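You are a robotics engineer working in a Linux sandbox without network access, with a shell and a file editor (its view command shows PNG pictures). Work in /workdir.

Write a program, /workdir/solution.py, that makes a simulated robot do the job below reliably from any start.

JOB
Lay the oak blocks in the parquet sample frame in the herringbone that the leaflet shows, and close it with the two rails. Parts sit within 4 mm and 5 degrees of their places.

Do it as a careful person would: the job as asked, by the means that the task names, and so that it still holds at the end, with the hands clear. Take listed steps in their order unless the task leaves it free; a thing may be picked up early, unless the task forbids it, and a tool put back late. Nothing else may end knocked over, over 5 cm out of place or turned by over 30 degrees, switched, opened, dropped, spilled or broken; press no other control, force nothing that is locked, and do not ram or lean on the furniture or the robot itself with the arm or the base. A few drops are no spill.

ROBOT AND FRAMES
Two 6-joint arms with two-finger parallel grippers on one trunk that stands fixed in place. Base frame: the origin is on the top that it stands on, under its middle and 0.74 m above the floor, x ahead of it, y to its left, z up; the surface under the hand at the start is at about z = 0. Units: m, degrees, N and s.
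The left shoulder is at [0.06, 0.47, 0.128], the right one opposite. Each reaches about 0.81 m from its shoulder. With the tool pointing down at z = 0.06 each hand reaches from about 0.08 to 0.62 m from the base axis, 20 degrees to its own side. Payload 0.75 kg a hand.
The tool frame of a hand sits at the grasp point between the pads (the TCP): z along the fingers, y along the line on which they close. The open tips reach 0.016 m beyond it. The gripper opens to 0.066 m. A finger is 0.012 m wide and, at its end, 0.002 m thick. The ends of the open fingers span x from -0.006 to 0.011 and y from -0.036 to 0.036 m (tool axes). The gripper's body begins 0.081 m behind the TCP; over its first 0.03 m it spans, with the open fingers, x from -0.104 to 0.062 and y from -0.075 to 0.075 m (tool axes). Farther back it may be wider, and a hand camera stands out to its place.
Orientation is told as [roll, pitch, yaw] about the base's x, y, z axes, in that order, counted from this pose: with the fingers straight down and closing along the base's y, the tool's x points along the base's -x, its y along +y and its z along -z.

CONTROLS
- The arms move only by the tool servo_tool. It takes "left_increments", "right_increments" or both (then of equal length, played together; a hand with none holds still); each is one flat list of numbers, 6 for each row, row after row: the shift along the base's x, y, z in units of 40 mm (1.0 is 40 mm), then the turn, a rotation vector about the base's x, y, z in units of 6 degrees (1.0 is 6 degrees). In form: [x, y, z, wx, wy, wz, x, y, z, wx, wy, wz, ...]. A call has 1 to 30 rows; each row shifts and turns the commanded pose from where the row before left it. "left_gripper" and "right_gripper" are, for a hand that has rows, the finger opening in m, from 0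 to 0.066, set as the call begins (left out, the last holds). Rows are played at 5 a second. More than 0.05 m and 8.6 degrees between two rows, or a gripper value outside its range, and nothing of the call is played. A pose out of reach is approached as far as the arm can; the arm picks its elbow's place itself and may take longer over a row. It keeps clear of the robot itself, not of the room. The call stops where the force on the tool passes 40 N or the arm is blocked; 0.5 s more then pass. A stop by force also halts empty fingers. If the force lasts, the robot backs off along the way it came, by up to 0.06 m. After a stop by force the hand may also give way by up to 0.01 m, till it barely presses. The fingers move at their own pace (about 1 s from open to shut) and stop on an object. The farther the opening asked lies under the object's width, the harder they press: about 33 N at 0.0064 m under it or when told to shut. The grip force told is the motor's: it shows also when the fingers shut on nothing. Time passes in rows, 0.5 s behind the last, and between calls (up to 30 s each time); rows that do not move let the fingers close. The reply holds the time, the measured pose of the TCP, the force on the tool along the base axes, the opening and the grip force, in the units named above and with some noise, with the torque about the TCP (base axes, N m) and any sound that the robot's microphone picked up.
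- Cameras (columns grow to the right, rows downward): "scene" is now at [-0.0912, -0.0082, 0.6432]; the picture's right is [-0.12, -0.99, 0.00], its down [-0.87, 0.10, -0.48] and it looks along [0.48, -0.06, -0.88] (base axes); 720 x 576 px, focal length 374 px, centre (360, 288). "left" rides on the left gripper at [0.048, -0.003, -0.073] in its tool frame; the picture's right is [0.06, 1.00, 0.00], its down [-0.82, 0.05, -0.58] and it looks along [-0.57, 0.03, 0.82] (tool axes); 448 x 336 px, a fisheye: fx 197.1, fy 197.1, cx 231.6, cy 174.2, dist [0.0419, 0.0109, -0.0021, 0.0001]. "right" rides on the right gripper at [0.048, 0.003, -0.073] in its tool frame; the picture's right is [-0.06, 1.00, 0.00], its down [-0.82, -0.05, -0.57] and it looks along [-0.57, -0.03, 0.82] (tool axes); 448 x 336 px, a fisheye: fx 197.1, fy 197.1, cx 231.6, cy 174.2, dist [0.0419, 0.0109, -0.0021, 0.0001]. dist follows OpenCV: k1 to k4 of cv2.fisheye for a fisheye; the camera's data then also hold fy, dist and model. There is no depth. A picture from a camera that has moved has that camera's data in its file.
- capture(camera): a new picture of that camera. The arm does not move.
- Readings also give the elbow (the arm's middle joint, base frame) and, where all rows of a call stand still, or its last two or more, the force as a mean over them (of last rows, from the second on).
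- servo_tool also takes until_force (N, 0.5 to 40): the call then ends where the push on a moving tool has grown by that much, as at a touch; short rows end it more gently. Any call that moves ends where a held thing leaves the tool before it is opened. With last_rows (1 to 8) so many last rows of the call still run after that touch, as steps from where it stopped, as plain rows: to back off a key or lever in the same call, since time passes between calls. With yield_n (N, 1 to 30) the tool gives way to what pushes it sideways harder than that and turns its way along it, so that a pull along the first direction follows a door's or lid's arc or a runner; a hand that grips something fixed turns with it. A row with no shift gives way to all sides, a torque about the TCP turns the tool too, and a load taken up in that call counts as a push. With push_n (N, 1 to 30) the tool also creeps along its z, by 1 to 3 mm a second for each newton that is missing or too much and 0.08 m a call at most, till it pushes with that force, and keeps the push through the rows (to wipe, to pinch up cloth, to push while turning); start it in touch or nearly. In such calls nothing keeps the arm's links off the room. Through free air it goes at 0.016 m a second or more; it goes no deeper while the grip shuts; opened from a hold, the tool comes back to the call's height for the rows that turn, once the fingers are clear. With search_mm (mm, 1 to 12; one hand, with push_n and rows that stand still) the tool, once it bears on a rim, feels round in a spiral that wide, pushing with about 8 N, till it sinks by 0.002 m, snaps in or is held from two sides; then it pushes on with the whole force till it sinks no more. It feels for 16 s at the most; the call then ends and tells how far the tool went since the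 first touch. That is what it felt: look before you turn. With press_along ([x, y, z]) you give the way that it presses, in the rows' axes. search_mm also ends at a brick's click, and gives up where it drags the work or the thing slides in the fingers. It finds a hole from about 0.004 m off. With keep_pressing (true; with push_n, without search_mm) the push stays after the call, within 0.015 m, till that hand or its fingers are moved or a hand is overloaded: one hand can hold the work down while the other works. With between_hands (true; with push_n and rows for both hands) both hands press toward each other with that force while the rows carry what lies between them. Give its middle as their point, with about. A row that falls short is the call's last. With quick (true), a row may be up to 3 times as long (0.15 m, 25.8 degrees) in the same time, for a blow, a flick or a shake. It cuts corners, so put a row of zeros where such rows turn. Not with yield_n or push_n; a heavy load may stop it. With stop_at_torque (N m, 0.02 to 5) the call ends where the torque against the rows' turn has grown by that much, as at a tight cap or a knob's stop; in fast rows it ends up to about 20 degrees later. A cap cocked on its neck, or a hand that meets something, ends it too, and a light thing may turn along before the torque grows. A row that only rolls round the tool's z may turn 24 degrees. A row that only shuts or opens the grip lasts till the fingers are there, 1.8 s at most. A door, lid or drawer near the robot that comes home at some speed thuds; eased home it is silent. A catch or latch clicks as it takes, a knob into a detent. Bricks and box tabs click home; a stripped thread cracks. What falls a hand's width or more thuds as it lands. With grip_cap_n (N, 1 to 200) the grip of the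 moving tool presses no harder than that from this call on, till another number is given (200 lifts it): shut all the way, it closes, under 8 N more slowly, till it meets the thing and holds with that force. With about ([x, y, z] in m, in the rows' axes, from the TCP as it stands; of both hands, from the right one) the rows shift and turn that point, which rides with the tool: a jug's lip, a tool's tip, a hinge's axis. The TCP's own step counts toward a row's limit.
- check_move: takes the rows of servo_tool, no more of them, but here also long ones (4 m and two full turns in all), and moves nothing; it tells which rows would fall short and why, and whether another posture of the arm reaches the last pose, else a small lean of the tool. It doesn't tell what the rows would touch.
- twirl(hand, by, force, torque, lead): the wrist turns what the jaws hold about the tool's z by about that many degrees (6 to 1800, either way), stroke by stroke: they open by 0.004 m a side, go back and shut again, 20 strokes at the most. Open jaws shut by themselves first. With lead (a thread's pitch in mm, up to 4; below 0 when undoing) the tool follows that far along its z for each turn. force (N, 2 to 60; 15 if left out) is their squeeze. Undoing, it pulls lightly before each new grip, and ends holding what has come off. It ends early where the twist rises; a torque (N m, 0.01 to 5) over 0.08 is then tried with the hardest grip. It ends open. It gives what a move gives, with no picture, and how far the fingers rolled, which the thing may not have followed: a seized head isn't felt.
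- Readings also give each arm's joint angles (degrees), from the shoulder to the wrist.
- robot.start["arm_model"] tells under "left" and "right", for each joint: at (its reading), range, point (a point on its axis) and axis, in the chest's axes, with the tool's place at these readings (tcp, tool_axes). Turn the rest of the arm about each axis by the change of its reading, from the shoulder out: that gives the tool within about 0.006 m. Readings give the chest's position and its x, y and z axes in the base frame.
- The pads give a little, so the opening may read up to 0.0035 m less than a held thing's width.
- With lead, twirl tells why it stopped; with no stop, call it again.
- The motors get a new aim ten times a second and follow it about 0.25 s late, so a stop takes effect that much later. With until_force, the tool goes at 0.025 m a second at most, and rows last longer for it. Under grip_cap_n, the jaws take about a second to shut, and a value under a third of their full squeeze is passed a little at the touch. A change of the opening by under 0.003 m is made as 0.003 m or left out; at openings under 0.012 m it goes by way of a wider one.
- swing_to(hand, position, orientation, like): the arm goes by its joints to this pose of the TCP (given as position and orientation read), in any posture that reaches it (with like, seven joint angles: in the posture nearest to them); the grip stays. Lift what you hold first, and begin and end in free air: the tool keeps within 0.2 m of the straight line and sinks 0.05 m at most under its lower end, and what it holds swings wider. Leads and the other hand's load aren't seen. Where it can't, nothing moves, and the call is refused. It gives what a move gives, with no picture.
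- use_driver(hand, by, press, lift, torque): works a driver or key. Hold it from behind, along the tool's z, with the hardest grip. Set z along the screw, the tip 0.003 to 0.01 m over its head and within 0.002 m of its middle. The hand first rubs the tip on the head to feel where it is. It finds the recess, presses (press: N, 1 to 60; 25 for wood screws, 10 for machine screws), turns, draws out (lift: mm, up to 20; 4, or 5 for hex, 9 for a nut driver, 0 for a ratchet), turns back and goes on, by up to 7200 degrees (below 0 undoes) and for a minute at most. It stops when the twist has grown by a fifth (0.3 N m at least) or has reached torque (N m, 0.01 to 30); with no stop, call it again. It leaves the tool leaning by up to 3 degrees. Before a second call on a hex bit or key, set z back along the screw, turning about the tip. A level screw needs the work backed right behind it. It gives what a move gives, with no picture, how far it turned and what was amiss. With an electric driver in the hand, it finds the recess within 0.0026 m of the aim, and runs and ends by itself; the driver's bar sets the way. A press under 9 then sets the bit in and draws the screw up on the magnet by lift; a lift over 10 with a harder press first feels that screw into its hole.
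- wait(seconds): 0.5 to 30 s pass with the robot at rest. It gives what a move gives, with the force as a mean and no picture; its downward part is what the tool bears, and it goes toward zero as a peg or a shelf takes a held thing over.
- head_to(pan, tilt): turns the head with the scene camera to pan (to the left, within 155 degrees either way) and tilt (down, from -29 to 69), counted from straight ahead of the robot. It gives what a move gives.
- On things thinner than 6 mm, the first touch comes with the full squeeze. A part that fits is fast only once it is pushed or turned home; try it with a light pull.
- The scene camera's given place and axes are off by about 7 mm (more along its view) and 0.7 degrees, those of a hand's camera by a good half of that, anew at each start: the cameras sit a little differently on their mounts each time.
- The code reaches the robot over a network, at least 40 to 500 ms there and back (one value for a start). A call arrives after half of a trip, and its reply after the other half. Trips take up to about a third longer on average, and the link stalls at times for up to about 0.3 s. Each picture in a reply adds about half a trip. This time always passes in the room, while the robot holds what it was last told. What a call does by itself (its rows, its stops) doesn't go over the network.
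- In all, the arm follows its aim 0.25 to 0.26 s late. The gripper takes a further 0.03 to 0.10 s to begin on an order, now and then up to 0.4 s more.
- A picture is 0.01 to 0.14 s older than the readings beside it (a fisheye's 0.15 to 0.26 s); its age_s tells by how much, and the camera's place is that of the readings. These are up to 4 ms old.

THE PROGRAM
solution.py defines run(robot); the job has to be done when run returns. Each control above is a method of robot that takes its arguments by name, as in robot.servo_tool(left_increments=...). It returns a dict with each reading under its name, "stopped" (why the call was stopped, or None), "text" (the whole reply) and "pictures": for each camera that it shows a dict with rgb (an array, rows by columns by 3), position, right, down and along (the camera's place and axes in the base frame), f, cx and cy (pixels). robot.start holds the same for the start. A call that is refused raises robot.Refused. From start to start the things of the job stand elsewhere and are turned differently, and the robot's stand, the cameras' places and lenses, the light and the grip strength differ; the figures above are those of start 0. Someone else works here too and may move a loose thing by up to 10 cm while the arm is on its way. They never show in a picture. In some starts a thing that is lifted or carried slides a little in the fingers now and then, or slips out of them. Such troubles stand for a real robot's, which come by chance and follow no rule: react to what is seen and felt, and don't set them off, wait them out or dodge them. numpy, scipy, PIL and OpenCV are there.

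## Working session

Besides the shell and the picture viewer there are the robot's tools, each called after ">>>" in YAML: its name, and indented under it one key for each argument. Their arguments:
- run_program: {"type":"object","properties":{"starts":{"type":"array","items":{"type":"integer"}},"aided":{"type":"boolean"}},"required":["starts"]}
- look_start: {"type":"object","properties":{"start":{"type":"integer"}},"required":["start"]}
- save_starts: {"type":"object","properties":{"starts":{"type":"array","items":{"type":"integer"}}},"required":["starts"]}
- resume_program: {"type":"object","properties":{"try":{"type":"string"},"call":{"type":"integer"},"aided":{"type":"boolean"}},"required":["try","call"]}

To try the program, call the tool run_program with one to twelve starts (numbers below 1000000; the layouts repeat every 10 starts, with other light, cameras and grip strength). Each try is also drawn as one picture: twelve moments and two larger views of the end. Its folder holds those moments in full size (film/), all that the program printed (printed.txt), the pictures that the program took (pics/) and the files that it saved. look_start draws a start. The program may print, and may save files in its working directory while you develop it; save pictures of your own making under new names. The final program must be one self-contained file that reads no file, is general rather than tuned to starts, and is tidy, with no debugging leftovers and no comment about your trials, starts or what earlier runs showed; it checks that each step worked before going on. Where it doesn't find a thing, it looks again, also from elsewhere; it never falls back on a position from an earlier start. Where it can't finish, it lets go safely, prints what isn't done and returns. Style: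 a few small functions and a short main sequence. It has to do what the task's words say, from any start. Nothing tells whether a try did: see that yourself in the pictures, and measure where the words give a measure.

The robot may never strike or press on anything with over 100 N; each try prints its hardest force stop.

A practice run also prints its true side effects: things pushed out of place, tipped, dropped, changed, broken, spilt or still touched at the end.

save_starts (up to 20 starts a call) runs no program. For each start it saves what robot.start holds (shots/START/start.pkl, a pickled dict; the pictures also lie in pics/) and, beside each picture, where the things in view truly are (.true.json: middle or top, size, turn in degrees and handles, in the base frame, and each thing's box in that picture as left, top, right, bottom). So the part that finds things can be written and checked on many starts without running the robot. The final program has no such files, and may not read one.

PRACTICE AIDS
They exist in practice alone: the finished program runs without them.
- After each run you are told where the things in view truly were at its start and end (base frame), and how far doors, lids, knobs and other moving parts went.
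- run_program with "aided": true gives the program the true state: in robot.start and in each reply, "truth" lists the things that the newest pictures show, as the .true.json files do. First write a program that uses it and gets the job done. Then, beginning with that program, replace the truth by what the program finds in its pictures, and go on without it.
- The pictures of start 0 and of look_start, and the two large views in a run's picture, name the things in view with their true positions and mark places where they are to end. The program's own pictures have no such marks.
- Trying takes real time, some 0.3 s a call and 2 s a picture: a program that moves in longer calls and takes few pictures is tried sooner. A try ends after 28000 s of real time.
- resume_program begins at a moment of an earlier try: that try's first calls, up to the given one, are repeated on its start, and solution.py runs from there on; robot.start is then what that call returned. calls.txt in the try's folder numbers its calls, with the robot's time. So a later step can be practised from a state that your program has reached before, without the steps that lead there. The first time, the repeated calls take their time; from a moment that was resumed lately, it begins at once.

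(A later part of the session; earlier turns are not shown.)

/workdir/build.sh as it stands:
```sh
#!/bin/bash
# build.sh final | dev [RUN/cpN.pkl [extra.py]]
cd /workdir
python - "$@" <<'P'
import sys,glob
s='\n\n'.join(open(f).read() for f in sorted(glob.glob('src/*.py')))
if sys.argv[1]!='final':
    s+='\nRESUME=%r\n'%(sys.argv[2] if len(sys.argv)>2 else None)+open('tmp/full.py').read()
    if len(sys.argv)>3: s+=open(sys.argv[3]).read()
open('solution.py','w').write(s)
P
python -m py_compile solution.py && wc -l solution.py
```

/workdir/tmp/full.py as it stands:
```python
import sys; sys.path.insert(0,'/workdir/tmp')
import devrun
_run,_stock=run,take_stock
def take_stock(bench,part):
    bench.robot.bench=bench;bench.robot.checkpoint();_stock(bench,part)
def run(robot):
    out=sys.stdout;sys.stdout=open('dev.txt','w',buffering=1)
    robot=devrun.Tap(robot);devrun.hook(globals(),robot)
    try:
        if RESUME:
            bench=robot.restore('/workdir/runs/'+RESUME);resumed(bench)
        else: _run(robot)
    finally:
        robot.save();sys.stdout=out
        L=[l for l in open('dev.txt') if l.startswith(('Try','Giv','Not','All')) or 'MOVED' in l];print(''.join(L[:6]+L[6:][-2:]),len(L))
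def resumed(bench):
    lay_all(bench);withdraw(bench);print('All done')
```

>>> run_program:
  starts: [230,231,232,233,234,235,236,237,238,239]
  aided: true

```text
start 230: the program ran to its end; ended at 1522 s after 782 calls; force stops 0; side effects: none; picture: runs/044_start230/film.png
truly, at the start (base frame, m): long light oak block middle [0.223, 0.201, 0.01], turned 2.0 degrees; long light oak block middle [0.166, -0.347, 0.01], turned -17.0 degrees; long light oak block middle [0.274, 0.268, 0.01], turned -1.0 degrees; square light oak block middle [0.422, 0.28, 0.01], turned 20.0 degrees; square dark oak block middle [0.468, -0.521, 0.01], turned 5.0 degrees; long light oak block middle [0.258, -0.445, 0.01], turned -13.0 degrees; long dark oak block middle [0.181, 0.346, 0.01], turned 19.0 degrees; short dark oak block middle [0.375, 0.205, 0.01], turned -5.0 degrees; short dark oak block middle [0.409, -0.45, 0.01], turned -12.0 degrees; long dark oak block middle [0.254, -0.539, 0.01], turned -16.0 degrees; square dark oak block middle [0.302, 0.39, 0.01], turned -14.0 degrees; long dark oak block middle [0.426, -0.375, 0.01], turned 1.0 degrees; short frame rail middle [0.293, 0.145, 0.01], turned -2.0 degrees; long frame rail middle [0.417, -0.323, 0.01], turned -1.0 degrees; parquet leaflet middle [0.587, 0.013, 0.133], turned -97.0 degrees
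truly, at the end (base frame, m): long light oak block middle [0.3, -0.047, 0.022], turned 90.0 degrees; long light oak block middle [0.342, -0.089, 0.022], turned 90.0 degrees; long light oak block middle [0.258, -0.006, 0.022], turned 90.0 degrees; square light oak block middle [0.258, -0.214, 0.022], turned -180.0 degrees; square dark oak block middle [0.259, -0.09, 0.022], turned 0.0 degrees; long light oak block middle [0.384, -0.13, 0.022], turned 90.0 degrees; long dark oak block middle [0.342, 0.036, 0.022], turned 0.0 degrees; short dark oak block middle [0.362, -0.005, 0.022], turned 0.0 degrees; short dark oak block middle [0.279, -0.131, 0.022], turned 0.0 degrees; long dark oak block middle [0.341, -0.214, 0.022], turned 0.0 degrees; square dark oak block middle [0.384, -0.047, 0.022], turned 0.0 degrees; long dark oak block middle [0.3, -0.173, 0.022], turned 0.0 degrees; short frame rail middle [0.32, -0.249, 0.022], turned -180.0 degrees; long frame rail middle [0.224, -0.101, 0.022], turned -90.0 degrees
All blocks and both rails are in place.
 1

start 231: the program ran to its end; ended at 1526 s after 718 calls; force stops 0; side effects: none; picture: runs/044_start231/film.png
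truly, at the start (base frame, m): long light oak block middle [0.251, 0.305, 0.01], turned -8.0 degrees; long light oak block middle [0.263, -0.289, 0.01], turned 3.0 degrees; long light oak block middle [0.265, 0.37, 0.01], turned 0.0 degrees; square light oak block middle [0.406, 0.357, 0.01], turned 6.0 degrees; square dark oak block middle [0.415, -0.42, 0.01], turned -13.0 degrees; long light oak block middle [0.231, -0.35, 0.01], turned 1.0 degrees; long dark oak block middle [0.259, 0.465, 0.01], turned -21.0 degrees; short dark oak block middle [0.41, 0.277, 0.01], turned -37.0 degrees; short dark oak block middle [0.384, -0.351, 0.01], turned 0.0 degrees; long dark oak block middle [0.261, -0.465, 0.01], turned 28.0 degrees; square dark oak block middle [0.379, 0.478, 0.01], turned 34.0 degrees; long dark oak block middle [0.43, -0.283, 0.01], turned -1.0 degrees; short frame rail middle [0.238, 0.222, 0.01], turned 3.0 degrees; long frame rail middle [0.32, -0.211, 0.01], turned 6.0 degrees
truly, at the end (base frame, m): long light oak block middle [0.3, 0.053, 0.022], turned 90.0 degrees; long light oak block middle [0.342, 0.011, 0.022], turned 90.0 degrees; long light oak block middle [0.258, 0.094, 0.022], turned 90.0 degrees; square light oak block middle [0.258, -0.114, 0.022], turned 0.0 degrees; square dark oak block middle [0.259, 0.011, 0.022], turned -180.0 degrees; long light oak block middle [0.384, -0.03, 0.022], turned 90.0 degrees; long dark oak block middle [0.342, 0.137, 0.022], turned 0.0 degrees; short dark oak block middle [0.362, 0.095, 0.022], turned 0.0 degrees; short dark oak block middle [0.279, -0.031, 0.022], turned 0.0 degrees; long dark oak block middle [0.341, -0.114, 0.022], turned 0.0 degrees; square dark oak block middle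 [0.384, 0.053, 0.022], turned 0.0 degrees; long dark oak block middle [0.3, -0.072, 0.022], turned -180.0 degrees; short frame rail middle [0.32, -0.149, 0.022], turned -180.0 degrees; long frame rail middle [0.224, -0.001, 0.022], turned 90.0 degrees
   # 336 MOVED long dark oak block [0.274, -0.409, 0.01] 27.0 t 708.1
Trying again: the square light block slipped out of the left hand.
All blocks and both rails are in place.
 3

start 232: the program ran to its end; ended at 1620 s after 800 calls; force stops 0; side effects: none; picture: runs/044_start232/film.png
truly, at the start (base frame, m): long light oak block middle [0.215, 0.294, 0.01], turned 11.0 degrees; long light oak block middle [0.212, -0.251, 0.01], turned 23.0 degrees; long light oak block middle [0.211, 0.386, 0.01], turned 1.0 degrees; square light oak block middle [0.388, 0.372, 0.01], turned -30.0 degrees; square dark oak block middle [0.434, -0.453, 0.01], turned -7.0 degrees; long light oak block middle [0.24, -0.34, 0.01], turned -4.0 degrees; long dark oak block middle [0.245, 0.477, 0.01], turned -22.0 degrees; short dark oak block middle [0.375, 0.296, 0.01], turned 8.0 degrees; short dark oak block middle [0.428, -0.361, 0.01], turned -6.0 degrees; long dark oak block middle [0.244, -0.456, 0.01], turned -23.0 degrees; square dark oak block middle [0.511, 0.393, 0.01], turned 11.0 degrees; long dark oak block middle [0.457, -0.285, 0.01], turned 4.0 degrees; short frame rail middle [0.335, 0.232, 0.01], turned 1.0 degrees; long frame rail middle [0.452, -0.189, 0.01], turned 11.0 degrees
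truly, at the end (base frame, m): long light oak block middle [0.3, 0.053, 0.022], turned 90.0 degrees; long light oak block middle [0.342, 0.011, 0.022], turned 90.0 degrees; long light oak block middle [0.258, 0.094, 0.022], turned 90.0 degrees; square light oak block middle [0.258, -0.115, 0.022], turned 90.0 degrees; square dark oak block middle [0.259, 0.011, 0.022], turned -180.0 degrees; long light oak block middle [0.384, -0.03, 0.022], turned 90.0 degrees; long dark oak block middle [0.341, 0.136, 0.022], turned 0.0 degrees; short dark oak block middle [0.362, 0.095, 0.022], turned 0.0 degrees; short dark oak block middle [0.279, -0.031, 0.022], turned -180.0 degrees; long dark oak block middle [0.341, -0.114, 0.022], turned 0.0 degrees; square dark oak block middle [0.384, 0.053, 0.022], turned -90.0 degrees; long dark oak block middle [0.3, -0.073, 0.022], turned -180.0 degrees; short frame rail middle [0.32, -0.149, 0.022], turned -180.0 degrees; long frame rail middle [0.224, -0.001, 0.022], turned -90.0 degrees
Trying again: the long light block slipped out of the left hand.
All blocks and both rails are in place.
 2

start 233: the program ran to its end; ended at 1332 s after 743 calls; force stops 0; side effects: none; picture: runs/044_start233/film.png
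truly, at the start (base frame, m): long light oak block middle [0.241, 0.201, 0.01], turned 10.0 degrees; long light oak block middle [0.261, -0.385, 0.01], turned -1.0 degrees; long light oak block middle [0.254, 0.285, 0.01], turned 0.0 degrees; square light oak block middle [0.469, 0.131, 0.01], turned -7.0 degrees; square dark oak block middle [0.502, -0.54, 0.01], turned 25.0 degrees; long light oak block middle [0.254, -0.453, 0.01], turned -2.0 degrees; long dark oak block middle [0.219, 0.371, 0.01], turned -7.0 degrees; short dark oak block middle [0.381, 0.192, 0.01], turned 3.0 degrees; short dark oak block middle [0.501, -0.452, 0.01], turned 0.0 degrees; long dark oak block middle [0.221, -0.566, 0.01], turned -19.0 degrees; square dark oak block middle [0.469, 0.298, 0.01], turned 4.0 degrees; long dark oak block middle [0.438, -0.371, 0.01], turned 8.0 degrees; short frame rail middle [0.305, 0.133, 0.01], turned -3.0 degrees; long frame rail middle [0.372, -0.303, 0.01], turned 3.0 degrees; parquet leaflet middle [0.62, -0.018, 0.133], turned -91.0 degrees
truly, at the end (base frame, m): long light oak block middle [0.3, -0.047, 0.022], turned -90.0 degrees; long light oak block middle [0.342, -0.089, 0.022], turned 90.0 degrees; long light oak block middle [0.258, -0.006, 0.022], turned 90.0 degrees; square light oak block middle [0.258, -0.214, 0.022], turned -180.0 degrees; square dark oak block middle [0.259, -0.089, 0.022], turned -90.0 degrees; long light oak block middle [0.384, -0.13, 0.022], turned 90.0 degrees; long dark oak block middle [0.341, 0.037, 0.022], turned 0.0 degrees; short dark oak block middle [0.363, -0.005, 0.022], turned -180.0 degrees; short dark oak block middle [0.279, -0.131, 0.022], turned 0.0 degrees; long dark oak block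 middle [0.341, -0.214, 0.022], turned 0.0 degrees; square dark oak block middle [0.384, -0.047, 0.022], turned -180.0 degrees; long dark oak block middle [0.3, -0.172, 0.022], turned 0.0 degrees; short frame rail middle [0.32, -0.249, 0.022], turned -180.0 degrees; long frame rail middle [0.224, -0.101, 0.022], turned 90.0 degrees
All blocks and both rails are in place.
 1

start 234: the program ran to its end; ended at 1370 s after 686 calls; force stops 0; side effects: none; picture: runs/044_start234/film.png
truly, at the start (base frame, m): long light oak block middle [0.231, 0.293, 0.01], turned -9.0 degrees; long light oak block middle [0.254, -0.272, 0.01], turned 3.0 degrees; long light oak block middle [0.219, 0.386, 0.01], turned 2.0 degrees; square light oak block middle [0.442, 0.381, 0.01], turned 17.0 degrees; square dark oak block middle [0.464, -0.43, 0.01], turned -14.0 degrees; long light oak block middle [0.199, -0.362, 0.01], turned -3.0 degrees; long dark oak block middle [0.262, 0.474, 0.01], turned -11.0 degrees; short dark oak block middle [0.383, 0.288, 0.01], turned -20.0 degrees; short dark oak block middle [0.373, -0.351, 0.01], turned 7.0 degrees; long dark oak block middle [0.239, -0.438, 0.01], turned -5.0 degrees; square dark oak block middle [0.512, 0.433, 0.01], turned 3.0 degrees; long dark oak block middle [0.429, -0.28, 0.01], turned 9.0 degrees; short frame rail middle [0.286, 0.22, 0.01], turned 0.0 degrees; long frame rail middle [0.399, -0.21, 0.01], turned 0.0 degrees
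truly, at the end (base frame, m): long light oak block middle [0.3, 0.053, 0.022], turned 90.0 degrees; long light oak block middle [0.342, 0.011, 0.022], turned 90.0 degrees; long light oak block middle [0.258, 0.095, 0.022], turned 90.0 degrees; square light oak block middle [0.258, -0.114, 0.022], turned -180.0 degrees; square dark oak block middle [0.259, 0.011, 0.022], turned -90.0 degrees; long light oak block middle [0.384, -0.03, 0.022], turned 90.0 degrees; long dark oak block middle [0.341, 0.137, 0.022], turned 0.0 degrees; short dark oak block middle [0.362, 0.095, 0.022], turned 0.0 degrees; short dark oak block middle [0.279, -0.031, 0.022], turned 0.0 degrees; long dark oak block middle [0.342, -0.114, 0.022], turned 0.0 degrees; square dark oak block middle [0.383, 0.053, 0.022], turned 0.0 degrees; long dark oak block middle [0.3, -0.072, 0.022], turned -180.0 degrees; short frame rail middle [0.32, -0.149, 0.022], turned -180.0 degrees; long frame rail middle [0.224, -0.001, 0.022], turned -90.0 degrees
All blocks and both rails are in place.
 1

start 235: the program ran to its end; ended at 1249 s after 709 calls; force stops 0; side effects: none; picture: runs/044_start235/film.png
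truly, at the start (base frame, m): long light oak block middle [0.237, 0.302, 0.01], turned -8.0 degrees; long light oak block middle [0.23, -0.276, 0.01], turned 6.0 degrees; long light oak block middle [0.247, 0.372, 0.01], turned -1.0 degrees; square light oak block middle [0.517, 0.353, 0.01], turned -8.0 degrees; square dark oak block middle [0.513, -0.428, 0.01], turned 4.0 degrees; long light oak block middle [0.27, -0.351, 0.01], turned -2.0 degrees; long dark oak block middle [0.247, 0.444, 0.01], turned 7.0 degrees; short dark oak block middle [0.423, 0.304, 0.01], turned 4.0 degrees; short dark oak block middle [0.413, -0.363, 0.01], turned 0.0 degrees; long dark oak block middle [0.267, -0.444, 0.01], turned -6.0 degrees; square dark oak block middle [0.492, 0.463, 0.01], turned 6.0 degrees; long dark oak block middle [0.48, -0.281, 0.01], turned -9.0 degrees; short frame rail middle [0.332, 0.225, 0.01], turned -9.0 degrees; long frame rail middle [0.338, -0.218, 0.01], turned -1.0 degrees; parquet leaflet middle [0.59, 0.072, 0.133], turned -93.0 degrees
truly, at the end (base frame, m): long light oak block middle [0.3, 0.053, 0.022], turned 90.0 degrees; long light oak block middle [0.342, 0.011, 0.022], turned 90.0 degrees; long light oak block middle [0.258, 0.094, 0.022], turned 90.0 degrees; square light oak block middle [0.258, -0.114, 0.022], turned 90.0 degrees; square dark oak block middle [0.258, 0.011, 0.022], turned 0.0 degrees; long light oak block middle [0.383, -0.03, 0.022], turned 90.0 degrees; long dark oak block middle [0.341, 0.136, 0.022], turned 0.0 degrees; short dark oak block middle [0.362, 0.095, 0.022], turned -180.0 degrees; short dark oak block middle [0.279, -0.031, 0.022], turned 0.0 degrees; long dark oak block middle [0.341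, -0.114, 0.022], turned 0.0 degrees; square dark oak block middle [0.383, 0.053, 0.022], turned 0.0 degrees; long dark oak block middle [0.3, -0.072, 0.022], turned -180.0 degrees; short frame rail middle [0.32, -0.148, 0.022], turned 180.0 degrees; long frame rail middle [0.225, -0.001, 0.022], turned 90.0 degrees
All blocks and both rails are in place.
 1

start 236: the program ran to its end; ended at 1486 s after 815 calls; force stops 0; side effects: none; picture: runs/044_start236/film.png
truly, at the start (base frame, m): long light oak block middle [0.197, 0.294, 0.01], turned -10.0 degrees; long light oak block middle [0.16, -0.253, 0.01], turned -30.0 degrees; long light oak block middle [0.271, 0.375, 0.01], turned 0.0 degrees; square light oak block middle [0.309, 0.294, 0.01], turned 18.0 degrees; square dark oak block middle [0.378, -0.444, 0.01], turned -12.0 degrees; long light oak block middle [0.234, -0.354, 0.01], turned 3.0 degrees; long dark oak block middle [0.261, 0.44, 0.01], turned 6.0 degrees; short dark oak block middle [0.397, 0.287, 0.01], turned -7.0 degrees; short dark oak block middle [0.479, -0.374, 0.01], turned -26.0 degrees; long dark oak block middle [0.261, -0.457, 0.01], turned 26.0 degrees; square dark oak block middle [0.382, 0.361, 0.01], turned -27.0 degrees; long dark oak block middle [0.461, -0.281, 0.01], turned 10.0 degrees; short frame rail middle [0.268, 0.217, 0.01], turned -3.0 degrees; long frame rail middle [0.403, -0.221, 0.01], turned 1.0 degrees; parquet leaflet middle [0.583, 0.065, 0.133], turned -95.0 degrees
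truly, at the end (base frame, m): long light oak block middle [0.3, 0.053, 0.022], turned 90.0 degrees; long light oak block middle [0.342, 0.011, 0.022], turned 90.0 degrees; long light oak block middle [0.258, 0.094, 0.022], turned 90.0 degrees; square light oak block middle [0.258, -0.114, 0.022], turned 0.0 degrees; square dark oak block middle [0.258, 0.011, 0.022], turned 90.0 degrees; long light oak block middle [0.384, -0.03, 0.022], turned 90.0 degrees; long dark oak block middle [0.341, 0.137, 0.022], turned 0.0 degrees; short dark oak block middle [0.362, 0.095, 0.022], turned 0.0 degrees; short dark oak block middle [0.279, -0.031, 0.022], turned -180.0 degrees; long dark oak block middle [0.342, -0.114, 0.022], turned 0.0 degrees; square dark oak block middle [0.383, 0.053, 0.022], turned -180.0 degrees; long dark oak block middle [0.3, -0.072, 0.022], turned -180.0 degrees; short frame rail middle [0.32, -0.149, 0.022], turned -180.0 degrees; long frame rail middle [0.225, -0.001, 0.022], turned 90.0 degrees
Trying again: the long rail slipped out of the right hand.
All blocks and both rails are in place.
 2

start 237: the program ran to its end; ended at 1287 s after 713 calls; force stops 0; side effects: none; picture: runs/044_start237/film.png
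truly, at the start (base frame, m): long light oak block middle [0.283, 0.304, 0.01], turned 4.0 degrees; long light oak block middle [0.182, -0.283, 0.01], turned -9.0 degrees; long light oak block middle [0.282, 0.376, 0.01], turned -6.0 degrees; square light oak block middle [0.399, 0.373, 0.01], turned 26.0 degrees; square dark oak block middle [0.462, -0.443, 0.01], turned 5.0 degrees; long light oak block middle [0.241, -0.359, 0.01], turned 7.0 degrees; long dark oak block middle [0.256, 0.463, 0.01], turned 15.0 degrees; short dark oak block middle [0.407, 0.302, 0.01], turned 5.0 degrees; short dark oak block middle [0.419, -0.355, 0.01], turned 5.0 degrees; long dark oak block middle [0.268, -0.45, 0.01], turned -20.0 degrees; square dark oak block middle [0.498, 0.449, 0.01], turned -23.0 degrees; long dark oak block middle [0.497, -0.284, 0.01], turned -6.0 degrees; short frame rail middle [0.292, 0.229, 0.01], turned 2.0 degrees; long frame rail middle [0.367, -0.206, 0.01], turned 1.0 degrees
truly, at the end (base frame, m): long light oak block middle [0.3, 0.053, 0.022], turned 90.0 degrees; long light oak block middle [0.342, 0.011, 0.022], turned 90.0 degrees; long light oak block middle [0.258, 0.094, 0.022], turned 90.0 degrees; square light oak block middle [0.258, -0.114, 0.022], turned -180.0 degrees; square dark oak block middle [0.259, 0.011, 0.022], turned 0.0 degrees; long light oak block middle [0.384, -0.03, 0.022], turned 90.0 degrees; long dark oak block middle [0.341, 0.137, 0.022], turned 0.0 degrees; short dark oak block middle [0.363, 0.095, 0.022], turned -180.0 degrees; short dark oak block middle [0.279, -0.031, 0.022], turned 0.0 degrees; long dark oak block middle [0.341, -0.114, 0.022], turned 0.0 degrees; square dark oak block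 middle [0.384, 0.053, 0.022], turned -90.0 degrees; long dark oak block middle [0.3, -0.073, 0.022], turned -180.0 degrees; short frame rail middle [0.32, -0.148, 0.022], turned -180.0 degrees; long frame rail middle [0.224, -0.001, 0.022], turned 90.0 degrees
All blocks and both rails are in place.
 1

start 238: the program ran to its end; ended at 1291 s after 710 calls; force stops 0; side effects: none; picture: runs/044_start238/film.png
truly, at the start (base frame, m): long light oak block middle [0.258, 0.305, 0.01], turned 4.0 degrees; long light oak block middle [0.273, -0.263, 0.01], turned 0.0 degrees; long light oak block middle [0.281, 0.382, 0.01], turned 2.0 degrees; square light oak block middle [0.39, 0.347, 0.01], turned -8.0 degrees; square dark oak block middle [0.509, -0.34, 0.01], turned 12.0 degrees; long light oak block middle [0.128, -0.3, 0.01], turned -4.0 degrees; long dark oak block middle [0.266, 0.479, 0.01], turned -23.0 degrees; short dark oak block middle [0.427, 0.28, 0.01], turned 5.0 degrees; short dark oak block middle [0.333, -0.356, 0.01], turned -3.0 degrees; long dark oak block middle [0.242, -0.458, 0.01], turned -26.0 degrees; square dark oak block middle [0.401, 0.481, 0.01], turned 16.0 degrees; long dark oak block middle [0.438, -0.278, 0.01], turned -1.0 degrees; short frame rail middle [0.324, 0.22, 0.01], turned 6.0 degrees; long frame rail middle [0.392, -0.207, 0.01], turned -3.0 degrees
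truly, at the end (base frame, m): long light oak block middle [0.3, 0.053, 0.022], turned 90.0 degrees; long light oak block middle [0.342, 0.011, 0.022], turned 90.0 degrees; long light oak block middle [0.258, 0.094, 0.022], turned 90.0 degrees; square light oak block middle [0.258, -0.114, 0.022], turned 0.0 degrees; square dark oak block middle [0.259, 0.011, 0.022], turned 0.0 degrees; long light oak block middle [0.384, -0.03, 0.022], turned 90.0 degrees; long dark oak block middle [0.341, 0.137, 0.022], turned 0.0 degrees; short dark oak block middle [0.363, 0.095, 0.022], turned -180.0 degrees; short dark oak block middle [0.279, -0.031, 0.022], turned 0.0 degrees; long dark oak block middle [0.341, -0.114, 0.022], turned 0.0 degrees; square dark oak block middle [0.384, 0.053, 0.022], turned 0.0 degrees; long dark oak block middle [0.3, -0.073, 0.022], turned -180.0 degrees; short frame rail middle [0.32, -0.149, 0.022], turned -180.0 degrees; long frame rail middle [0.224, -0.001, 0.022], turned 90.0 degrees
All blocks and both rails are in place.
 1

start 239: the program ran to its end; ended at 1261 s after 693 calls; force stops 0; side effects: none; picture: runs/044_start239/film.png
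truly, at the start (base frame, m): long light oak block middle [0.223, 0.283, 0.01], turned 1.0 degrees; long light oak block middle [0.269, -0.284, 0.01], turned 1.0 degrees; long light oak block middle [0.195, 0.357, 0.01], turned 14.0 degrees; square light oak block middle [0.427, 0.386, 0.01], turned -5.0 degrees; square dark oak block middle [0.336, -0.373, 0.01], turned -14.0 degrees; long light oak block middle [0.227, -0.354, 0.01], turned -2.0 degrees; long dark oak block middle [0.26, 0.432, 0.01], turned 1.0 degrees; short dark oak block middle [0.362, 0.31, 0.01], turned 2.0 degrees; short dark oak block middle [0.42, -0.349, 0.01], turned 2.0 degrees; long dark oak block middle [0.249, -0.446, 0.01], turned -2.0 degrees; square dark oak block middle [0.428, 0.486, 0.01], turned -18.0 degrees; long dark oak block middle [0.43, -0.281, 0.01], turned 3.0 degrees; short frame rail middle [0.411, 0.237, 0.01], turned 2.0 degrees; long frame rail middle [0.429, -0.213, 0.01], turned 5.0 degrees
truly, at the end (base frame, m): long light oak block middle [0.3, 0.053, 0.022], turned 90.0 degrees; long light oak block middle [0.342, 0.011, 0.022], turned 90.0 degrees; long light oak block middle [0.258, 0.094, 0.022], turned 90.0 degrees; square light oak block middle [0.258, -0.114, 0.022], turned 90.0 degrees; square dark oak block middle [0.259, 0.011, 0.022], turned 90.0 degrees; long light oak block middle [0.384, -0.03, 0.022], turned 90.0 degrees; long dark oak block middle [0.341, 0.137, 0.022], turned 0.0 degrees; short dark oak block middle [0.362, 0.095, 0.022], turned 0.0 degrees; short dark oak block middle [0.279, -0.031, 0.022], turned 0.0 degrees; long dark oak block middle [0.341, -0.114, 0.022], turned 0.0 degrees; square dark oak block middle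 [0.384, 0.053, 0.022], turned -90.0 degrees; long dark oak block middle [0.3, -0.072, 0.022], turned -180.0 degrees; short frame rail middle [0.32, -0.149, 0.022], turned 0.0 degrees; long frame rail middle [0.224, -0.001, 0.022], turned -90.0 degrees
   # 165 MOVED long light oak block [0.199, -0.34, 0.01] -1.0 t 302.9
Trying again: the right camera does not show the long light block.
All blocks and both rails are in place.
 3
```

```bash
cd /workdir && ./build.sh final && cmp solution.py runs/043_start214/solution.py && cmp solution.py runs/043_start223/solution.py && echo "identical to the tested file"
echo "--- imports"; grep -nE "^(import|from) " solution.py
echo "--- file access / aids / leftovers"; grep -nE "open\(|pickle|imread|imwrite|np\.load|truth|RESUME|INJECT|TODO|debug|sleep" solution.py
echo "--- comments and prints"; grep -nE "#|print\(" solution.py | cut -c1-130
grep -h "Trying" runs/043_start*/printed.txt | sort | uniq -c
```

```text
1646 solution.py
identical to the tested file
--- imports
7:from contextlib import suppress
8:from dataclasses import dataclass
9:from itertools import chain, product
11:import cv2
12:import numpy as np
13:from scipy.optimize import least_squares
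14:from scipy.spatial.transform import Rotation
--- file access / aids / leftovers
--- comments and prints
19:# ---------------------------------------------------------------- poses and boxes
117:# ---------------------------------------------------------------- the sample, in the frame's own axes
118:# The origin lies on the table under the corner between the two fixed walls; the field is at -x, -y.
182:# ---------------------------------------------------------------- cameras and edge fitting
456:# ---------------------------------------------------------------- finding things in a picture
668:# ---------------------------------------------------------------- the arms
933:# ---------------------------------------------------------------- what is where
1136:# ---------------------------------------------------------------- picking up and putting down
1363:# ---------------------------------------------------------------- laying the blocks
1468:# ---------------------------------------------------------------- closing with the rails
1555:# ---------------------------------------------------------------- the job
1628:            print(f"Trying again: {trouble}.")
1641:        print(f"Giving up: {trouble}.")
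1646:    print("Not laid: " + ", ".join(undone) + "." if undone else "All blocks and both rails are in place.")
      1 Trying again: the left camera does not show the long dark block.
      1 Trying again: the left camera does not show the short dark block.
      1 Trying again: the left camera does not show the square dark block.
      1 Trying again: the long light block slipped out of the right hand.
      1 Trying again: the long rail has slid in the fingers.
      1 Trying again: the long rail slipped out of the right hand.
      1 Trying again: the right camera does not show the short dark block.
      1 Trying again: the short dark block slipped out of the left hand.
```

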